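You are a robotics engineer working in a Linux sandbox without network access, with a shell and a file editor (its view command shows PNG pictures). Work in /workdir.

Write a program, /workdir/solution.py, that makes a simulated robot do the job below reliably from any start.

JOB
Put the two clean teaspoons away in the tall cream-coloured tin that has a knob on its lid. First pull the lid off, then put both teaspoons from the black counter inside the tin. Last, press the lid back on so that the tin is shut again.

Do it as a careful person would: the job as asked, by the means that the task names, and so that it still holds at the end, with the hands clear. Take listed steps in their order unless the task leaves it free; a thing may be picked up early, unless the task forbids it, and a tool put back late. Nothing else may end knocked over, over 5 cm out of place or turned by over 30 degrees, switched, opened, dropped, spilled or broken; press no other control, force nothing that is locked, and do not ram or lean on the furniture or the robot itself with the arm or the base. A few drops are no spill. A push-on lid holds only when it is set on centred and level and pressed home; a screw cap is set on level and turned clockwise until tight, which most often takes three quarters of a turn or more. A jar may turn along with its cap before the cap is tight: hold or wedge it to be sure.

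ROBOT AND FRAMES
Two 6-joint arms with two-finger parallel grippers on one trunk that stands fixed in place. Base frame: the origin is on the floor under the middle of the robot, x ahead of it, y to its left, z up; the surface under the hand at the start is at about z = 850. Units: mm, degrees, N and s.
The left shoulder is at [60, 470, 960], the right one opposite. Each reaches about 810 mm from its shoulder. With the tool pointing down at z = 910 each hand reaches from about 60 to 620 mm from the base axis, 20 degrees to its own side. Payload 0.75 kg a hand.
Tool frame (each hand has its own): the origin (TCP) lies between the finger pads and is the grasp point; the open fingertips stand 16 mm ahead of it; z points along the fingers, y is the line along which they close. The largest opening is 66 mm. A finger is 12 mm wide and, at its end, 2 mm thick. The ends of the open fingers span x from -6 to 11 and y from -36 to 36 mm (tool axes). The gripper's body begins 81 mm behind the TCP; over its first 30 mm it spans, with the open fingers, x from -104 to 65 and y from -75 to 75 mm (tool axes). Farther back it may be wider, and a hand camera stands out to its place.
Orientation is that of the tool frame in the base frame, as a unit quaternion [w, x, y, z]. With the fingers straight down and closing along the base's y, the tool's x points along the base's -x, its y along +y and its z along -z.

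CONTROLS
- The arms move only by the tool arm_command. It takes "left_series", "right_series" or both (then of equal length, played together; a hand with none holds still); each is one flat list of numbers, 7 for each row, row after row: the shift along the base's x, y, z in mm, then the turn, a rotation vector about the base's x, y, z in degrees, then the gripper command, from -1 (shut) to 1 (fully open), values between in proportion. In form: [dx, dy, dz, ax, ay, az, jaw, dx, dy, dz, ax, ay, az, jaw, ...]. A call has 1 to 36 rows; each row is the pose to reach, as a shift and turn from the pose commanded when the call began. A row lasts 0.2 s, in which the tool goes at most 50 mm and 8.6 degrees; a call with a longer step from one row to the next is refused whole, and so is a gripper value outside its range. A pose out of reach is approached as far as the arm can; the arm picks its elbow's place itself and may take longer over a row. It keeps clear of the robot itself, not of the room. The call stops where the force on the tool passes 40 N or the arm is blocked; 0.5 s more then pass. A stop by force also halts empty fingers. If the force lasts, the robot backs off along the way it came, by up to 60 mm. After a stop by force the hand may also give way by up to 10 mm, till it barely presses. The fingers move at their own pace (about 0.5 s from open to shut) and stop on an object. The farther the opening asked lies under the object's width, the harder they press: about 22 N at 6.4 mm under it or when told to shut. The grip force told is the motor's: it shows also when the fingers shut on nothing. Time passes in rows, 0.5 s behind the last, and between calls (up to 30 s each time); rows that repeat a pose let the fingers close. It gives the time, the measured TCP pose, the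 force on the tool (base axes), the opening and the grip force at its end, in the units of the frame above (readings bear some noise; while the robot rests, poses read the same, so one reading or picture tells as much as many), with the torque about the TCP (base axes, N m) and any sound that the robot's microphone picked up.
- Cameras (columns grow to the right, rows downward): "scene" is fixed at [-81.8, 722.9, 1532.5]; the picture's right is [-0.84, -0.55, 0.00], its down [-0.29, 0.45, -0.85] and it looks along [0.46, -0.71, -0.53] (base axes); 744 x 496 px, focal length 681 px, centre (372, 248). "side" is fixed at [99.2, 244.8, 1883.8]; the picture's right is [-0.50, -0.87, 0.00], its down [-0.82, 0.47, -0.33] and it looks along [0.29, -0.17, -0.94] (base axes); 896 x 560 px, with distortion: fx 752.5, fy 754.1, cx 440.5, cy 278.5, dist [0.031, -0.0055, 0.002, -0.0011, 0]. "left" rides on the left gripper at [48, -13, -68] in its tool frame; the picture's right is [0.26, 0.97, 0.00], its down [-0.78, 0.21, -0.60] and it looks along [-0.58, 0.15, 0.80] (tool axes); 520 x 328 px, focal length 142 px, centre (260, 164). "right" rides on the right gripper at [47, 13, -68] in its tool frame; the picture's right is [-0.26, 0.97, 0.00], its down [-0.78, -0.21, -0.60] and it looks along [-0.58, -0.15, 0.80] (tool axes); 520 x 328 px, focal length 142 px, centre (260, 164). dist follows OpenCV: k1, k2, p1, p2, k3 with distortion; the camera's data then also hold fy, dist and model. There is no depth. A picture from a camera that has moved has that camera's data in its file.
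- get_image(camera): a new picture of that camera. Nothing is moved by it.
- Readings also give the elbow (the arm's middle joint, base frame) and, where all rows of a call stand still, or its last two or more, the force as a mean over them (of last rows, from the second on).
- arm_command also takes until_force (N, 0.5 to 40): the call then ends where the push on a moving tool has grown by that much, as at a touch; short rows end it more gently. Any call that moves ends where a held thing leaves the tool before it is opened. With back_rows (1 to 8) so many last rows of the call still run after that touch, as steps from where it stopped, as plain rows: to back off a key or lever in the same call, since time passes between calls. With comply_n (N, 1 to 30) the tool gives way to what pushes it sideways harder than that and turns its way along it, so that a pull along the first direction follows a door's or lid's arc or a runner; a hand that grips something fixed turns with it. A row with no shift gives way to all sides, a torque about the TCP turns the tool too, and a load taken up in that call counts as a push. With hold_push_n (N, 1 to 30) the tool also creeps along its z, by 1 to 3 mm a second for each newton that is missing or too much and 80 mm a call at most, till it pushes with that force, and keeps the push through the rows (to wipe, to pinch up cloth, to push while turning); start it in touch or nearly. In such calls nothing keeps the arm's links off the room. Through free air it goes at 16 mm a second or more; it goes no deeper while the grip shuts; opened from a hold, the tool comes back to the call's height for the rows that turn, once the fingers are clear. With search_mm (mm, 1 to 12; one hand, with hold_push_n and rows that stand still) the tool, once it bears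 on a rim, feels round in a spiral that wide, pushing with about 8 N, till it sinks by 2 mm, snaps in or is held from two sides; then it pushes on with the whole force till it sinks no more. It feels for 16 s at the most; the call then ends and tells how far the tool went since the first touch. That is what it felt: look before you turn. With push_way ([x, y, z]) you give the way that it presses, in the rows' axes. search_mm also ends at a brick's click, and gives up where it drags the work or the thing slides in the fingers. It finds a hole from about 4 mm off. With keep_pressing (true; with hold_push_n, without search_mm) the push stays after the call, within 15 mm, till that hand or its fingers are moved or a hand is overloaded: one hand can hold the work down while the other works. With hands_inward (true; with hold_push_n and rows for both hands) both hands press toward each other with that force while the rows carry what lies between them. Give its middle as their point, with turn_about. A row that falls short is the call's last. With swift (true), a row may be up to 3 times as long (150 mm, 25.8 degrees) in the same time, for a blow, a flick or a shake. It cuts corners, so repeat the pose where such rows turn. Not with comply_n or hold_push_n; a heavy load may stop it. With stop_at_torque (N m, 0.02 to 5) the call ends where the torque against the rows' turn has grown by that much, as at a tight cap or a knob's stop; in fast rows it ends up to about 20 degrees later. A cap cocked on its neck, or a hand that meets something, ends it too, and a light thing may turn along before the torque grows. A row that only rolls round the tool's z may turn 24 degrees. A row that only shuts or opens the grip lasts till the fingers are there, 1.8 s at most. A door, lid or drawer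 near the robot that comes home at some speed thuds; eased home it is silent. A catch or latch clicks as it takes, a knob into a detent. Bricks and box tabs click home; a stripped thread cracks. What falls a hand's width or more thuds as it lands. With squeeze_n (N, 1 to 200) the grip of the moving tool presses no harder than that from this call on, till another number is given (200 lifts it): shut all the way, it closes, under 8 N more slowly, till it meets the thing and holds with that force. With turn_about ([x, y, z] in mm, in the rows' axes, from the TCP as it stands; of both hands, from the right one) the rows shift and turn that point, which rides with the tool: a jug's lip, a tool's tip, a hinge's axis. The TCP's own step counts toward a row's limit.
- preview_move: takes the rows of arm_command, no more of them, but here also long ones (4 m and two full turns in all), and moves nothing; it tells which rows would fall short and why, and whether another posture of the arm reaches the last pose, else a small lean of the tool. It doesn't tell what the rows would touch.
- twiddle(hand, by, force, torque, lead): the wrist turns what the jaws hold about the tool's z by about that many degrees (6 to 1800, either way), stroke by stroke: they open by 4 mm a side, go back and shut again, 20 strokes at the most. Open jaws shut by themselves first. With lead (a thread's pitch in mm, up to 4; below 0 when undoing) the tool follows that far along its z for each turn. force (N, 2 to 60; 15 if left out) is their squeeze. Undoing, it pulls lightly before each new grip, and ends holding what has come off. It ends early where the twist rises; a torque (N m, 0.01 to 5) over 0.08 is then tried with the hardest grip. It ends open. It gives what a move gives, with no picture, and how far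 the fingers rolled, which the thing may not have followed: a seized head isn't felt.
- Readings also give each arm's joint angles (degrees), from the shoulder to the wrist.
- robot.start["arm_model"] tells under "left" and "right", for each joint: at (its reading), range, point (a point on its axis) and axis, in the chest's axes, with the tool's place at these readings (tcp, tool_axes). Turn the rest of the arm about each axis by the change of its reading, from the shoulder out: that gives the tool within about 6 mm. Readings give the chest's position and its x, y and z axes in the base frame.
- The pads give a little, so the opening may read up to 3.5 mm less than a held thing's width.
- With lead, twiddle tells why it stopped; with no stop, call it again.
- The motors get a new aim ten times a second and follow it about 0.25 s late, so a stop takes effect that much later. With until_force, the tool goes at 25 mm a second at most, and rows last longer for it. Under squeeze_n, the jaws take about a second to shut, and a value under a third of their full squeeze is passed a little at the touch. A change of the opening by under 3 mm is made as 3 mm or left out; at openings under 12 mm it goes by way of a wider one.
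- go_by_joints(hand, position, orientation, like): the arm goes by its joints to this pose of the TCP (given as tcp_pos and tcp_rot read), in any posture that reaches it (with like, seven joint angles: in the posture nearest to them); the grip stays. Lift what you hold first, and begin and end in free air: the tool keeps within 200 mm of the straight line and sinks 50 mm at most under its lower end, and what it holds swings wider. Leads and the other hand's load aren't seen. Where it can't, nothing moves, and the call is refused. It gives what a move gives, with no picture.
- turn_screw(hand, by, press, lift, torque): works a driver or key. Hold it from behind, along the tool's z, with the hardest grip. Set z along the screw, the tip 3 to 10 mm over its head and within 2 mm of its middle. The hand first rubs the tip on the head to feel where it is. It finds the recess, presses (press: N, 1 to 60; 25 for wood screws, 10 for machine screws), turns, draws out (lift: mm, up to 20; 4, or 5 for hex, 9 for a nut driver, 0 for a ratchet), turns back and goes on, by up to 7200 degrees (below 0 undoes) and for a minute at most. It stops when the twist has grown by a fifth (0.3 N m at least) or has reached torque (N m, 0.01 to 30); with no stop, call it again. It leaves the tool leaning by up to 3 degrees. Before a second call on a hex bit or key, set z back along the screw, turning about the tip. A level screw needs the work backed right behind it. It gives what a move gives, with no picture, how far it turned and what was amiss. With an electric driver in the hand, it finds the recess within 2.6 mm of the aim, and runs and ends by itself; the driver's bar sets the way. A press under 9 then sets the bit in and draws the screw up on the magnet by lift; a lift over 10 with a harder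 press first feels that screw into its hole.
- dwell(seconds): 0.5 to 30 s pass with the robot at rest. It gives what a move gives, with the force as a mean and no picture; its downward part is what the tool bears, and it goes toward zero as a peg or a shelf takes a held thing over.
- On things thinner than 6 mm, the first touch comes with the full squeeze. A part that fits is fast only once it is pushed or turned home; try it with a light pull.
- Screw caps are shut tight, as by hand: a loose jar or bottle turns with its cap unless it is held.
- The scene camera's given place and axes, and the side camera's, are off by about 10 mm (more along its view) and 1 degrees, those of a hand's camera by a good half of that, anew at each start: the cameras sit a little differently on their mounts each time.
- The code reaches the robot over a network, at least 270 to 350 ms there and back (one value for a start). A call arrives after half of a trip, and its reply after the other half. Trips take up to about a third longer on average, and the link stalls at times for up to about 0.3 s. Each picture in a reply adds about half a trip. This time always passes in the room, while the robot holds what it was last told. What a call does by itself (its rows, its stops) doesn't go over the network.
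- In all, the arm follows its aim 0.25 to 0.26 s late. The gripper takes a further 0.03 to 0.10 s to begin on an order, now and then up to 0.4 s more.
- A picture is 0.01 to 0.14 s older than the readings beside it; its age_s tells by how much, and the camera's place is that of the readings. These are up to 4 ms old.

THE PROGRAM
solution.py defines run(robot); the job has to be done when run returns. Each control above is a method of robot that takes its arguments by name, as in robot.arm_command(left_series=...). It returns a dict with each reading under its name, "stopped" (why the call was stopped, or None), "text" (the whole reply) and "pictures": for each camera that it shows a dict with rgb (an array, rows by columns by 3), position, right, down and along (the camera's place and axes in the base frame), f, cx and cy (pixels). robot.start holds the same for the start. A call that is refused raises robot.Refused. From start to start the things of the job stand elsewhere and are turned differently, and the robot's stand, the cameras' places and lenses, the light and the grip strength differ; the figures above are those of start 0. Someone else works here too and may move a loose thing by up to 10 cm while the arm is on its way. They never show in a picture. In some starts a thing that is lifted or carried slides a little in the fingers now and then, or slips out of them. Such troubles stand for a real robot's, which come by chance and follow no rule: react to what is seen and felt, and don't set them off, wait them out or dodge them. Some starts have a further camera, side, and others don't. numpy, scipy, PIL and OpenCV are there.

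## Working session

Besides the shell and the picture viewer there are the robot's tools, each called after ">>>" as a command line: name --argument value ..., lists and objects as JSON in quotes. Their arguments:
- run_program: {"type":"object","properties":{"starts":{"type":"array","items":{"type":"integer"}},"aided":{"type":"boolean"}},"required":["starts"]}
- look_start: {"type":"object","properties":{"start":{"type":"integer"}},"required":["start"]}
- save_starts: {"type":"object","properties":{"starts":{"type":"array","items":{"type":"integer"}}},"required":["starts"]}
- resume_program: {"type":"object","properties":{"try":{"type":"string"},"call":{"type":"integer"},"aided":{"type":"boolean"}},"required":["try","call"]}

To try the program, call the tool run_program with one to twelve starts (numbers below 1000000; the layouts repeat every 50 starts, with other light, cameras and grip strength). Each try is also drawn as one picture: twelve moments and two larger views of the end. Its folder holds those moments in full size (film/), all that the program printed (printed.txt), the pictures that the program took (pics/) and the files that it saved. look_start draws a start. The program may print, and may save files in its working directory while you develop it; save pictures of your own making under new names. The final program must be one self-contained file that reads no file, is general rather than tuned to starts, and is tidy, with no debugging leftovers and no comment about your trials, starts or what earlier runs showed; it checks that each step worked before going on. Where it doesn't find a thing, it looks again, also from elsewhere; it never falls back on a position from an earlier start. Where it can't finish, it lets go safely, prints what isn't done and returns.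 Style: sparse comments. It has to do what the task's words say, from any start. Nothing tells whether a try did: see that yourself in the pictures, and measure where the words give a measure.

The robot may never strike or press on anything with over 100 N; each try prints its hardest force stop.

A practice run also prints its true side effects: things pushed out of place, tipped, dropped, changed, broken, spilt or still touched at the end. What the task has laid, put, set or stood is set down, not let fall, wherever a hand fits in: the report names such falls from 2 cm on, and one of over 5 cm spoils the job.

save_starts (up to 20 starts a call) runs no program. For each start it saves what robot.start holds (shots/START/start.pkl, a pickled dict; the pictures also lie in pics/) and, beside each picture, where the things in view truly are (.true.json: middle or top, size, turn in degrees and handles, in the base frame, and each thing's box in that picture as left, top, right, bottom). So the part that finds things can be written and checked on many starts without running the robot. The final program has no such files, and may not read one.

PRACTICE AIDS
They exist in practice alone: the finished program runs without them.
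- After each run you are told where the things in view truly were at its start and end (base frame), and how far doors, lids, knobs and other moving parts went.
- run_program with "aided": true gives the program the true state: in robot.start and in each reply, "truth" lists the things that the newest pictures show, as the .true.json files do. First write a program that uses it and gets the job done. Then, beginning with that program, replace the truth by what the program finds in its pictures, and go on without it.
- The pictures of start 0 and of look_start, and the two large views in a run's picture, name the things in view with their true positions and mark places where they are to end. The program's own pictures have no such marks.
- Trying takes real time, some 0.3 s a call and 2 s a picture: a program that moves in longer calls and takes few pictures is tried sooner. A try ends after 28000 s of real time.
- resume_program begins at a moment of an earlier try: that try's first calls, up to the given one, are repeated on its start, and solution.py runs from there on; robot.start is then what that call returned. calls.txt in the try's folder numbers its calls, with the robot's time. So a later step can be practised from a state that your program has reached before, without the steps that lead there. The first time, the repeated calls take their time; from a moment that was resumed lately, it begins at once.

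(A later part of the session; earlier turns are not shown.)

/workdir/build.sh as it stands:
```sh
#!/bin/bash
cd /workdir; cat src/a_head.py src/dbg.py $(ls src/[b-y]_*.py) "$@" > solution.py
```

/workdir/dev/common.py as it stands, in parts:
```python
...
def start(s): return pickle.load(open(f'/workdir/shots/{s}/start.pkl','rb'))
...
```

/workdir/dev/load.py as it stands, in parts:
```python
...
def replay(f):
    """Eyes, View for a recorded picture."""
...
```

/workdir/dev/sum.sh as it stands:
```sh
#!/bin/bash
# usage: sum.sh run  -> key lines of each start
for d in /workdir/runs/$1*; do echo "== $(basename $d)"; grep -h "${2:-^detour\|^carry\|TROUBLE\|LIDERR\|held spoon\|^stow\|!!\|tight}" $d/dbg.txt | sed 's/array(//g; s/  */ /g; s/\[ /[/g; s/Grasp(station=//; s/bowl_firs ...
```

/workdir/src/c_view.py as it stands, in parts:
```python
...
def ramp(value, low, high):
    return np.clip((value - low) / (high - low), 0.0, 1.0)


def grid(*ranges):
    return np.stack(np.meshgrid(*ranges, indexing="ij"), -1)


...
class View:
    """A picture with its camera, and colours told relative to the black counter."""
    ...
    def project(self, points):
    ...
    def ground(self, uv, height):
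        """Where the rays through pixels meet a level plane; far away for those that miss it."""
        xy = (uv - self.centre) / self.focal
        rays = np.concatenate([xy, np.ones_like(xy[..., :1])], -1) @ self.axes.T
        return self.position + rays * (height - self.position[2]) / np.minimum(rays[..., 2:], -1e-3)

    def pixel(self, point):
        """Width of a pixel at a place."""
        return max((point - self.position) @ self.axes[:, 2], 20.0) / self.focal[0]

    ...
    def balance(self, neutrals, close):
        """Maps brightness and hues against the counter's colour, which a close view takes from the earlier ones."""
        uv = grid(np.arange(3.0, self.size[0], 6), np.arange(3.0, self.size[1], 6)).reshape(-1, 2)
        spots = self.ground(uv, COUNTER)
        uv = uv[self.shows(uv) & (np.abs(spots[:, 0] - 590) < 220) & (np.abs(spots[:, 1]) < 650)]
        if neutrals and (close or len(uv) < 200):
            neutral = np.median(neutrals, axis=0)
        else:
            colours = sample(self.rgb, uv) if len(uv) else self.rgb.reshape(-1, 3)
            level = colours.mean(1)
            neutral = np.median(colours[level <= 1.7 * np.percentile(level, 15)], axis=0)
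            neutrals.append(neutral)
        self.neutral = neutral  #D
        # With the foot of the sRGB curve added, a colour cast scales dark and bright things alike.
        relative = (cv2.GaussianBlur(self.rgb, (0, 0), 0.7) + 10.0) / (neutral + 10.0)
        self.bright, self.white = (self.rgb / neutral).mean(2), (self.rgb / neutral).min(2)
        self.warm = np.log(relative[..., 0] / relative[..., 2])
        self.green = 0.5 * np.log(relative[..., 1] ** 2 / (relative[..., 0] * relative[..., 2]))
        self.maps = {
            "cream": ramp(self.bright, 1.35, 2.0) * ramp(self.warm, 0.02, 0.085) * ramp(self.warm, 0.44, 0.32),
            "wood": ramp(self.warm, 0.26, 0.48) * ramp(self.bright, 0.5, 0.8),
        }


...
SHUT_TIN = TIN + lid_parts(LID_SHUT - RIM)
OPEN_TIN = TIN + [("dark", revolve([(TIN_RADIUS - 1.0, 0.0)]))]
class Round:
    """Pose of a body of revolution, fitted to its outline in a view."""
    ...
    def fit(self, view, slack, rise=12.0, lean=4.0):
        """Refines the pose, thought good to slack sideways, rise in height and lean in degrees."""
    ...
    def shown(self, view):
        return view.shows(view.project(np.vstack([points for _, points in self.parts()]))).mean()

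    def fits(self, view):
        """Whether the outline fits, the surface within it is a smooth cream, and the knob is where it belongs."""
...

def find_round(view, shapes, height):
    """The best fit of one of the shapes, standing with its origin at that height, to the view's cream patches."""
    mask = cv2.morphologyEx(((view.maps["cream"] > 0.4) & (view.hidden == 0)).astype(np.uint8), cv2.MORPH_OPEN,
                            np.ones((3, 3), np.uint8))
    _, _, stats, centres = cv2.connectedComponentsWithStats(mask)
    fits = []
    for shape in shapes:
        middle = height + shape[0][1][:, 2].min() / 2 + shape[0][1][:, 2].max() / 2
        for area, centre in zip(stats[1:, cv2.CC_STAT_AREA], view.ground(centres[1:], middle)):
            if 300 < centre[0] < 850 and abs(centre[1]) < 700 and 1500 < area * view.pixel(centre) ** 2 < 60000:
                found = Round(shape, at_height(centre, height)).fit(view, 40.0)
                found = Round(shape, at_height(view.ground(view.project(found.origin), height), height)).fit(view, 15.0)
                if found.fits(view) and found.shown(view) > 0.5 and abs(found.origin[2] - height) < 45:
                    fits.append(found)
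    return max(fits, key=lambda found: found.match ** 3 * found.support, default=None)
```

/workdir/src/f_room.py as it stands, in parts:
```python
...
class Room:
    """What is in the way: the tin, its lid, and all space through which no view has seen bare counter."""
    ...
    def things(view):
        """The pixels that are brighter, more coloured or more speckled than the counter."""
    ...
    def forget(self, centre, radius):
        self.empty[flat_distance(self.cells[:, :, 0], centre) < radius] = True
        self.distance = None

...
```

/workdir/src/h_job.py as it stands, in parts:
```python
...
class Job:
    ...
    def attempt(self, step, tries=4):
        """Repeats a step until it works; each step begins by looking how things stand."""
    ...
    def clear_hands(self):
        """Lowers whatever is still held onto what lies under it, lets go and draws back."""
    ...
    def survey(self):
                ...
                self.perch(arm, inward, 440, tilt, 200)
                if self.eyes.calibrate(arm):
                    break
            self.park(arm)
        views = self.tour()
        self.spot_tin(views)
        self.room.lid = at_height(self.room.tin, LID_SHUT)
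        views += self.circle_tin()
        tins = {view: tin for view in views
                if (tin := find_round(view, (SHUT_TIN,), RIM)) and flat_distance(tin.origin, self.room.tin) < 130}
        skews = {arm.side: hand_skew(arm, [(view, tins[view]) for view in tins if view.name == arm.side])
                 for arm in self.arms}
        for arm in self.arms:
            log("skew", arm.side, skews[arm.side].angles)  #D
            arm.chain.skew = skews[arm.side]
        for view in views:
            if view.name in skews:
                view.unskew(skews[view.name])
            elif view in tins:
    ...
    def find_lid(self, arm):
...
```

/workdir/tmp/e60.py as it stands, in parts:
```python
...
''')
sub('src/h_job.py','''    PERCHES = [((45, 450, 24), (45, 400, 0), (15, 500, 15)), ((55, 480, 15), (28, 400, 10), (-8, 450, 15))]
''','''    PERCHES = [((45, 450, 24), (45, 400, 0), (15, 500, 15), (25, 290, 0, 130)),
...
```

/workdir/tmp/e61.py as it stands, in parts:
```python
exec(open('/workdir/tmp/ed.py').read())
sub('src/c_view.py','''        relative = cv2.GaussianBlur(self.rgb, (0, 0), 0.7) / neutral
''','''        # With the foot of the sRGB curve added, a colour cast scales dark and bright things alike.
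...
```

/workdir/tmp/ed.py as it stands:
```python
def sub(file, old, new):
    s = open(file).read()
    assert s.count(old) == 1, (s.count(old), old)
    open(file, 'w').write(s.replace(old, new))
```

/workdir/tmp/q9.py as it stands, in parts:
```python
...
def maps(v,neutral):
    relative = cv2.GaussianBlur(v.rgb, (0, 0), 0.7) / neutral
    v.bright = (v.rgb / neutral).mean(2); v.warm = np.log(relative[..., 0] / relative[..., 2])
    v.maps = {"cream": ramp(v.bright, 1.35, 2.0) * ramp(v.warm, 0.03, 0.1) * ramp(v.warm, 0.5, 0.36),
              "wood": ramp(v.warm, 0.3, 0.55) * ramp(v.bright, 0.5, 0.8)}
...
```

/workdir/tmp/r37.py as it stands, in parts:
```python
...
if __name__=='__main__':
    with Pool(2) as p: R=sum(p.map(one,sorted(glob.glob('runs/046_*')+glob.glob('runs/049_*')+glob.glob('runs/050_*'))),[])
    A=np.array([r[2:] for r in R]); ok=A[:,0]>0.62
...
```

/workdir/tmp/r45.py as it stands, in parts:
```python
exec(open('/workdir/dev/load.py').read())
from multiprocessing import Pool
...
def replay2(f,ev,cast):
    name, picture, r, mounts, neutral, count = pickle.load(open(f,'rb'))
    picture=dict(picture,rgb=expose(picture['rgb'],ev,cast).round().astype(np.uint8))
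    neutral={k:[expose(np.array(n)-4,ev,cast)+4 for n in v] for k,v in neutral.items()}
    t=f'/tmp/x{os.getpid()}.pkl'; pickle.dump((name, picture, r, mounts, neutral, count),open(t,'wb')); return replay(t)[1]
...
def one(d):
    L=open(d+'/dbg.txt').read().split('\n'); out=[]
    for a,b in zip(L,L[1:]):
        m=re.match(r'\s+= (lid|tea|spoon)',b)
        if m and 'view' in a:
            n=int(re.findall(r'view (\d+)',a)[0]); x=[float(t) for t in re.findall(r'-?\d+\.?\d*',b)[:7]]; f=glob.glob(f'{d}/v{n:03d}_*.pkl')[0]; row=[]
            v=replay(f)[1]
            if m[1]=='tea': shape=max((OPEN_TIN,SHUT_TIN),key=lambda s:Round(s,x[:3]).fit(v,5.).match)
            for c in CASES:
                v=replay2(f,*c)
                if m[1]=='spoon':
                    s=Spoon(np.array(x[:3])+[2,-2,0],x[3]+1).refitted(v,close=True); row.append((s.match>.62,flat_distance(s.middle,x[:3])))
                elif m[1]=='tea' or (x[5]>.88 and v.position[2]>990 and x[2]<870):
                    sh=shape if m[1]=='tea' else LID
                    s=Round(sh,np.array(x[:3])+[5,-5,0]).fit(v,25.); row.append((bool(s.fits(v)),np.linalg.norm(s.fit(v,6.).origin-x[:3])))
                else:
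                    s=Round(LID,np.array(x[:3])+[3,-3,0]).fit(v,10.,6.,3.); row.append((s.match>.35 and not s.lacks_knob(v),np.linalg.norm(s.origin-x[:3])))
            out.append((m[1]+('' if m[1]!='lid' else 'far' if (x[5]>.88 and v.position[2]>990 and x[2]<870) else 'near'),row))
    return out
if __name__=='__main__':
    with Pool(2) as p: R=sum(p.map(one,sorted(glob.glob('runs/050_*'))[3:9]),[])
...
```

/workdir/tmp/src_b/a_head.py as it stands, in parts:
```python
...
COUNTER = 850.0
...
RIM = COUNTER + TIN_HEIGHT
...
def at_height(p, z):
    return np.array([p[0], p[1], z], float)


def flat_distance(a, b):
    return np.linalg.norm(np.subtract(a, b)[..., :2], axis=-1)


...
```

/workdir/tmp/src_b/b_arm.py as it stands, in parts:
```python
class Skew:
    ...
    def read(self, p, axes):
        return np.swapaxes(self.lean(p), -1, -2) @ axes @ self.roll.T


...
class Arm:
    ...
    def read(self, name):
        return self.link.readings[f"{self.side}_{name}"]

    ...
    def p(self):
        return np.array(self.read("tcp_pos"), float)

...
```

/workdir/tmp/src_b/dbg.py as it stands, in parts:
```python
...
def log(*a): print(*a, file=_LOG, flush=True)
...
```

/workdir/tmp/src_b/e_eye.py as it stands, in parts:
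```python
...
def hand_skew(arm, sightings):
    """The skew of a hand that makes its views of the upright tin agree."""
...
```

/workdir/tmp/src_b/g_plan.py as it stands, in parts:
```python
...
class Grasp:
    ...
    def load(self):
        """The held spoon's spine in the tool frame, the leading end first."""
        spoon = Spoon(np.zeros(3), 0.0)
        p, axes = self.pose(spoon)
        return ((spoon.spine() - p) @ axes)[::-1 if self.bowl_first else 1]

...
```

```bash
cd /workdir && cat > tmp/r46.py <<'EOF'
src=open('/workdir/tmp/r45.py').read().split("if __name__")[0]
exec(src)
CASES=[(0,0),(1,0),(2,-.08),(2,0),(2,.08),(2.6,0),(1,.45)]
_b=View.balance
def bal(self,n,close):
    _b(self,n,close)
    burnt=ramp(self.rgb[...,0],246,256)
    if VAR=='B':
        uv=grid(np.arange(self.size[1]),np.arange(self.size[0]))[...,::-1]
        burnt=burnt*(self.ground(uv,COUNTER)[...,0]<900)
    if VAR!='0': self.maps['cream']=np.maximum(self.maps['cream'],burnt*ramp(self.warm,.44,.32))
View.balance=bal
_f=Round.fits
Round.fits=lambda s,v:(s.match>=0.8 and _f(s,v)) or bool((t:=find_round(v,(s.shape,),s.origin[2])) and flat_distance(t.origin,s.origin)<20) if not getattr(Round,'busy',0) else _f(s,v)
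_fr=find_round
def find_round(*a):
    Round.busy=1; r=_fr(*a); Round.busy=0; return r
for VAR in '0AB':
    with Pool(2) as p: R=sum(p.map(one,sorted(glob.glob('runs/050_*'))[3:11]),[])
    print(VAR,' '*10,*[f'{str(c):>14}' for c in CASES])
    for k in sorted({r[0] for r in R}-{'spoon'}):
        A=np.array([r[1] for r in R if r[0]==k],float)
        print(f'{k:8}{len(A):4}',*[f'{A[:,i,0].mean():6.2f} {np.median(A[:,i,1]):3.1f}/{np.percentile(A[:,i,1],90):3.1f}' for i in range(len(CASES))])
EOF
time OMP_NUM_THREADS=1 python3 tmp/r46.py
```

```text
0                    (0, 0)         (1, 0)     (2, -0.08)         (2, 0)      (2, 0.08)       (2.6, 0)      (1, 0.45)
lidfar    16   1.00 0.0/0.1   1.00 0.0/0.1   1.00 0.1/0.4   0.75 0.2/0.7   0.56 0.3/1.0   0.44 0.7/1.3   0.81 0.1/0.6
lidnear   84   0.94 0.1/0.1   0.98 0.1/0.1   0.98 0.1/0.8   0.98 0.2/1.8   0.96 0.3/2.2   0.89 0.4/3.1   0.96 0.1/1.4
tea      138   1.00 0.1/0.1   1.00 0.1/0.1   1.00 0.1/0.5   0.99 0.1/0.6   0.93 0.2/0.9   0.75 0.8/1.9   1.00 0.1/0.3
A                    (0, 0)         (1, 0)     (2, -0.08)         (2, 0)      (2, 0.08)       (2.6, 0)      (1, 0.45)
lidfar    16   1.00 0.0/0.1   1.00 0.0/0.1   1.00 0.1/0.4   1.00 0.2/0.5   1.00 0.3/0.6   1.00 0.6/1.2   1.00 0.1/0.4
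lidnear   84   0.94 0.1/0.1   0.98 0.1/0.1   0.98 0.1/0.8   0.98 0.1/0.7   0.98 0.1/1.0   0.98 0.2/1.6   0.98 0.1/0.3
tea      138   1.00 0.1/0.1   1.00 0.1/0.1   1.00 0.1/0.5   1.00 0.1/0.5   1.00 0.2/0.7   1.00 0.7/1.7   1.00 0.1/0.3
B                    (0, 0)         (1, 0)     (2, -0.08)         (2, 0)      (2, 0.08)       (2.6, 0)      (1, 0.45)
lidfar    16   1.00 0.0/0.1   1.00 0.0/0.1   1.00 0.1/0.4   1.00 0.2/0.5   1.00 0.3/0.6   1.00 0.6/1.2   1.00 0.1/0.4
lidnear   84   0.94 0.1/0.1   0.98 0.1/0.1   0.98 0.1/0.8   0.98 0.1/1.4   0.96 0.1/1.6   0.96 0.3/1.8   0.96 0.1/0.7
tea      138   1.00 0.1/0.1   1.00 0.1/0.1   1.00 0.1/0.5   1.00 0.1/0.5   1.00 0.2/0.7   1.00 0.7/1.7   1.00 0.1/0.3
real	2m59.007s
user	5m19.995s
sys	0m14.786s
```

```bash
cd /workdir && cat > tmp/e62.py <<'EOF'
exec(open('/workdir/tmp/ed.py').read())
sub('src/c_view.py','''def find_round(view, shapes, height):
    """The best fit of one of the shapes, standing with its origin at that height, to the view's cream patches."""
''','''def find_round(view, shapes, height, hints=()):
    """The best fit of one of the shapes, with its origin at that height, to a cream patch or at a hinted place."""
''')
sub('src/c_view.py','''        for area, centre in zip(stats[1:, cv2.CC_STAT_AREA], view.ground(centres[1:], middle)):
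            if 300 < centre[0] < 850 and abs(centre[1]) < 700 and 1500 < area * view.pixel(centre) ** 2 < 60000:
                found = Round(shape, at_height(centre, height)).fit(view, 40.0)
                found = Round(shape, at_height(view.ground(view.project(found.origin), height), height)).fit(view, 15.0)
                if found.fits(view) and found.shown(view) > 0.5 and abs(found.origin[2] - height) < 45:
                    fits.append(found)
''','''        places = [place for area, place in zip(stats[1:, cv2.CC_STAT_AREA], view.ground(centres[1:], middle))
                  if 300 < place[0] < 850 and abs(place[1]) < 700 and 1500 < area * view.pixel(place) ** 2 < 60000]
        for place in [*places, *hints]:
            found = Round(shape, at_height(place, height)).fit(view, 40.0)
            found = Round(shape, at_height(view.ground(view.project(found.origin), height), height)).fit(view, 15.0)
            if found.fits(view) and found.shown(view) > 0.5 and abs(found.origin[2] - height) < 45:
                fits.append(found)
''')
sub('src/c_view.py','''        self.maps = {
            "cream": ramp(self.bright, 1.35, 2.0) * ramp(self.warm, 0.02, 0.085) * ramp(self.warm, 0.44, 0.32),
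''','''        yellowish = np.maximum(ramp(self.warm, 0.02, 0.085), ramp(self.rgb[..., 0], 246.0, 256.0))  # or burnt out
        self.maps = {
            "cream": ramp(self.bright, 1.35, 2.0) * yellowish * ramp(self.warm, 0.44, 0.32),
''')
sub('src/h_job.py','''        tins = {view: tin for view in views
                if (tin := find_round(view, (SHUT_TIN,), RIM)) and flat_distance(tin.origin, self.room.tin) < 130}
''','''        tins = {view: find_round(view, (SHUT_TIN,), RIM, [self.room.tin]) for view in views}
        tins = {view: tin for view, tin in tins.items() if tin and flat_distance(tin.origin, self.room.tin) < 130}
''')
EOF
python3 tmp/e62.py; ./build.sh; cat > tmp/r47.py <<'EOF'
src=open('/workdir/tmp/r45.py').read().split("if __name__")[0]
exec(src)
def one(d):
    txt=open(d+'/dbg.txt').read()
    nv=int(re.findall(r'view (\d+)',txt[:txt.index('skew')])[-1]); old=[np.array([float(t) for t in re.findall(r'-?\d+\.?\d*',l)]) for l in txt.split('\n') if l.startswith('skew')][:2]
    F=sorted(glob.glob(d+'/v*.pkl'))[:nv]; E=replay(F[0])[0]; out=[]
    for c in CASES:
        V=[replay2(f,*c) for f in F]
        T=[t.origin for v in V[:-4] if (t:=find_round(v,(SHUT_TIN,OPEN_TIN),RIM))]
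        if not T: out.append((0,0,0,99,99)); continue
        far=max(flat_distance(t,np.median(T,0)) for t in T); n=len(T); T=at_height(np.median(T,0),RIM)
        tins={v:t for v in V if (t:=find_round(v,(SHUT_TIN,),RIM,[T])) and flat_distance(t.origin,T)<130}
        e=[]
        for a,o in zip(E.arms,old):
            S=[(v,tins[v]) for v in tins if v.name==a.side]
            try: e.append((len(S),np.abs(hand_skew(a,S).angles-o).max()))
            except Failure as f: e.append((len(S),99))
        out.append((n,far,min(x[0] for x in e),e[0][1],e[1][1]))
    return out
CASES=[(0,0),(2,0.04),(-2.2,0),(0,.5)]
if __name__=='__main__':
    D=sorted(glob.glob('runs/050_*')+glob.glob('runs/049_*')+glob.glob('runs/057_*'))
    with Pool(2) as p: A=np.array(p.map(one,D))
    for i,c in enumerate(CASES):
        print(c,'tour sightings min/med',A[:,i,0].min(),np.median(A[:,i,0]),'far',A[:,i,1].max().round(),'arm sightings min',A[:,i,2].min(),'skew change',np.percentile(A[:,i,3:],[50,90,100]),[D[k][5:] for k in np.flatnonzero(A[:,i,3:].max(1)>1.5)])
EOF
time OMP_NUM_THREADS=1 python3 tmp/r47.py
```

```text
(0, 0) tour sightings min/med 6.0 8.0 far 61.0 arm sightings min 2.0 skew change [0.  0.1 0.9] []
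(2, 0.04) tour sightings min/med 5.0 7.0 far 61.0 arm sightings min 2.0 skew change [0.1 0.2 0.8] []
(-2.2, 0) tour sightings min/med 6.0 8.0 far 61.0 arm sightings min 2.0 skew change [0.  0.1 0.9] []
(0, 0.5) tour sightings min/med 6.0 8.0 far 61.0 arm sightings min 2.0 skew change [0.  0.1 0.9] []
real	3m51.809s
user	6m40.755s
sys	0m1.483s
```

```bash
cd /workdir && cat > tmp/r48.py <<'EOF'
exec(open('/workdir/dev/load.py').read())
import inspect
old_src=open('/workdir/tmp/src_b/f_room.py').read()
ns=dict(globals()); exec(old_src,ns); old_things=ns['Room'].things
R=[]
for d in sorted(glob.glob('runs/050_*')+glob.glob('runs/049_*'))[::2]:
    for f in sorted(glob.glob(d+'/v*.pkl'))[:12]:
        v=replay(f)[1]; new=Room.things(v)>0
        rel=cv2.GaussianBlur(v.rgb,(0,0),.7)/v.neutral; v.warm=np.log(rel[...,0]/rel[...,2]); v.green=.5*np.log(rel[...,1]**2/rel[...,0]/rel[...,2])
        old=old_things(v)>0; uv=grid(np.arange(v.size[1]),np.arange(v.size[0]))[...,::-1]; g=v.ground(uv,COUNTER)
        m=(v.hidden==0)&(g[...,0]>290)&(g[...,0]<880)&(np.abs(g[...,1])<700)
        R.append(((old&~new&m).sum(),(new&~old&m).sum(),(old&m).sum(),f))
A=np.array([r[:3] for r in R]); print(np.percentile(A,[50,90,99,100],axis=0).T, sorted(R)[-3:])
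EOF
python3 tmp/r48.py
```

```text
[[   10.5   161.6   402.3   807. ]
 [    4.     16.     54.7    67. ]
 [17306.5 34873.8 67443.9 72393. ]] [(np.int64(396), np.int64(12), np.int64(48092), 'runs/049_start1028/v007_scene.pkl'), (np.int64(407), np.int64(17), np.int64(14169), 'runs/049_start1028/v001_left.pkl'), (np.int64(807), np.int64(3), np.int64(18806), 'runs/050_start1040/v010_left.pkl')]
```

```bash
cd /workdir && sed -n 144,150p runs/050_start1036/dbg.txt | cut -c1-120; head -5 runs/050_start1036/calls.txt | cut -c1-150; sed -n '131,138p' runs/050_start1036/calls.txt | cut -c1-100; cat tmp/x_relay.py; cat > tmp/x_stain.py <<'EOF'


def run(robot):
    global find_round
    robot.start.setdefault("arm_model", pickle.load(open("/workdir/shots/5036/start.pkl", "rb"))["arm_model"])
    robot.start["pictures"] = {n: robot.get_image(camera=n)["pictures"][n] for n in ("left", "right", "scene", "side")}
    job = Job(robot)
    real = find_round
    find_round = lambda v, s, h, hints=(): real(v, (OPEN_TIN,), h, hints)
    job.survey()
    find_round = real
    job.room.lid = None
    job.find_lid(job.arms[1])
    job.room.forget(job.room.lid, 85)
    job.stowed, job.spoons, job.unsure = 1, [], True
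    job.attempt(job.stow_spoon, 5)
    job.attempt(job.close_tin)
    job.clear_hands()
EOF
```

```text
  view 38 right [119]
    = spoon [ 416.2 -229.7  861.2] 276 0.53 None
TROUBLE stow_spoon a teaspoon is not where it was
[120] l grip t=242.6 p=[ 460.9   91.3 1131.5] err=None tilt=36.4 F=[-9.7, 7.8, -6.6] w=66.1 e=[0.11, 0.15, 0.69, -0.1, 0
[121] l travel t=246.4 p=[ 390.3  470.7 1151.1] err=[0.2 0.6 1. ] tilt=20.3 F=[14.1, -1.0, 10.0] w=66.1 e=[-0.27, 1.54, 
[122] r grip t=247.7 p=[ 435.5 -198.3  899.6] err=None tilt=11.8 F=[-11.0, -10.1, -0.1] w=44.1 e=[0.11, 0.4, 0.46, -0.13
[123] r travel t=252.4 p=[ 389.5 -469.3 1149.7] err=[-0.6  0.6 -0.4] tilt=19.7 F=[14.3, 1.9, 8.6] w=44.1 e=[0.33, 1.59, 
1 1.0 s go_by_joints
2 5.0 s arm_command
3 6.5 s arm_command
4 6.7 s get_image
5 8.3 s arm_command
131 271.0 s arm_command
132 271.3 s get_image
133 274.1 s arm_command
134 274.4 s get_image
135 277.8 s arm_command
136 278.1 s get_image
137 280.9 s arm_command
138 281.2 s get_image


_holds = Planner.tin_holds
_close = Job.close_tin
_ONLY = []
def _tin_holds(self):
    return {k: v for k, v in _holds(self).items() if not _ONLY or k[0] is _ONLY[0]}
def _close_tin(self):
    if not _ONLY:
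        _ONLY.append(self.plan.other(self.plan.lid_return().arm))
        print("only", _ONLY[0].side, "closing cost", self.plan.closing_costs(self.room.lid[None]))
    return _close(self)
Planner.tin_holds = _tin_holds
Job.close_tin = _close_tin
```

```bash
cd /workdir && python3 - <<'EOF'
import pickle,re
m=pickle.load(open('shots/5036/start.pkl','rb'))['arm_model']
s=open('tmp/x_stain.py').read()
s=s.replace('pickle.load(open("/workdir/shots/5036/start.pkl", "rb"))["arm_model"]',repr(m))
open('tmp/x_stain.py','w').write(s)
EOF
./build.sh tmp/x_stain.py
```

```text
(no output)
```

>>> resume_program --try "050_start1036" --call 123

```text
start 1036: the program ran to its end; ended at 644 s after 199 calls; force stops 0; side effects: none; picture: runs/058_start1036/film.png
truly, at the start (base frame, mm): tea canister middle [574.0, -26.0, 917.0], turned -165.0 degrees; teaspoon middle [410.0, 150.0, 857.0], turned -90.0 degrees; teaspoon middle [430.0, -240.0, 857.0], turned -90.0 degrees; can of tomatoes middle [330.0, -50.0, 905.0], turned -90.0 degrees; lid middle [574.0, -26.0, 993.0], turned -165.0 degrees; ramekin middle [350.0, -410.0, 873.0], turned -90.0 degrees
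truly, at the end (base frame, mm): tea canister middle [570.0, -27.0, 917.0], turned -166.0 degrees; teaspoon middle [569.0, -27.0, 907.0], turned 126.0 degrees; teaspoon middle [566.0, -18.0, 907.0], turned -155.0 degrees; ramekin middle [350.0, -410.0, 873.0], turned -90.0 degrees; kitchen scale middle [390.0, -630.0, 859.0], turned -90.0 degrees; mortar middle [598.0, -462.0, 895.0], turned -90.0 degrees; kitchen scale tare button middle [304.0, -685.0, 869.0], slid to -0.0 (shut 0.0, open 2.0); pestle middle [620.0, -670.0, 869.0], turned -65.0 degrees
truly, parts that move: kitchen scale tare button slides from 0 (shut) to 2 (open) mm: -0 at the start, -0 to -0 on the way, -0 at the end; dial turns from 0 (shut) to 355 (open) degrees: 0 at the start, 0 to 0 on the way, 0 at the end
```

```bash
cd /workdir && ./build.sh; dev/sum.sh 058 '^spoons\|^stow\|^detour\|= spoon\|TROUBLE\|!!\|tight'
```

```text
== 058_start1036
spoons [([350.2, -231.5, 850. ]), 266, 1.0)]
spoons [([351.2, -230. , 850. ]), 266, 1.0)]
spoons [([351.2, -230. , 850. ]), 266, 1.0)]
stow right 56, True, 0) 49.2
 = spoon [351.5 -228.2 850.7] 269 1.0 
 = spoon [351. -234.6 854.3] 270 1.0 
spoons []
 !! snap 
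```

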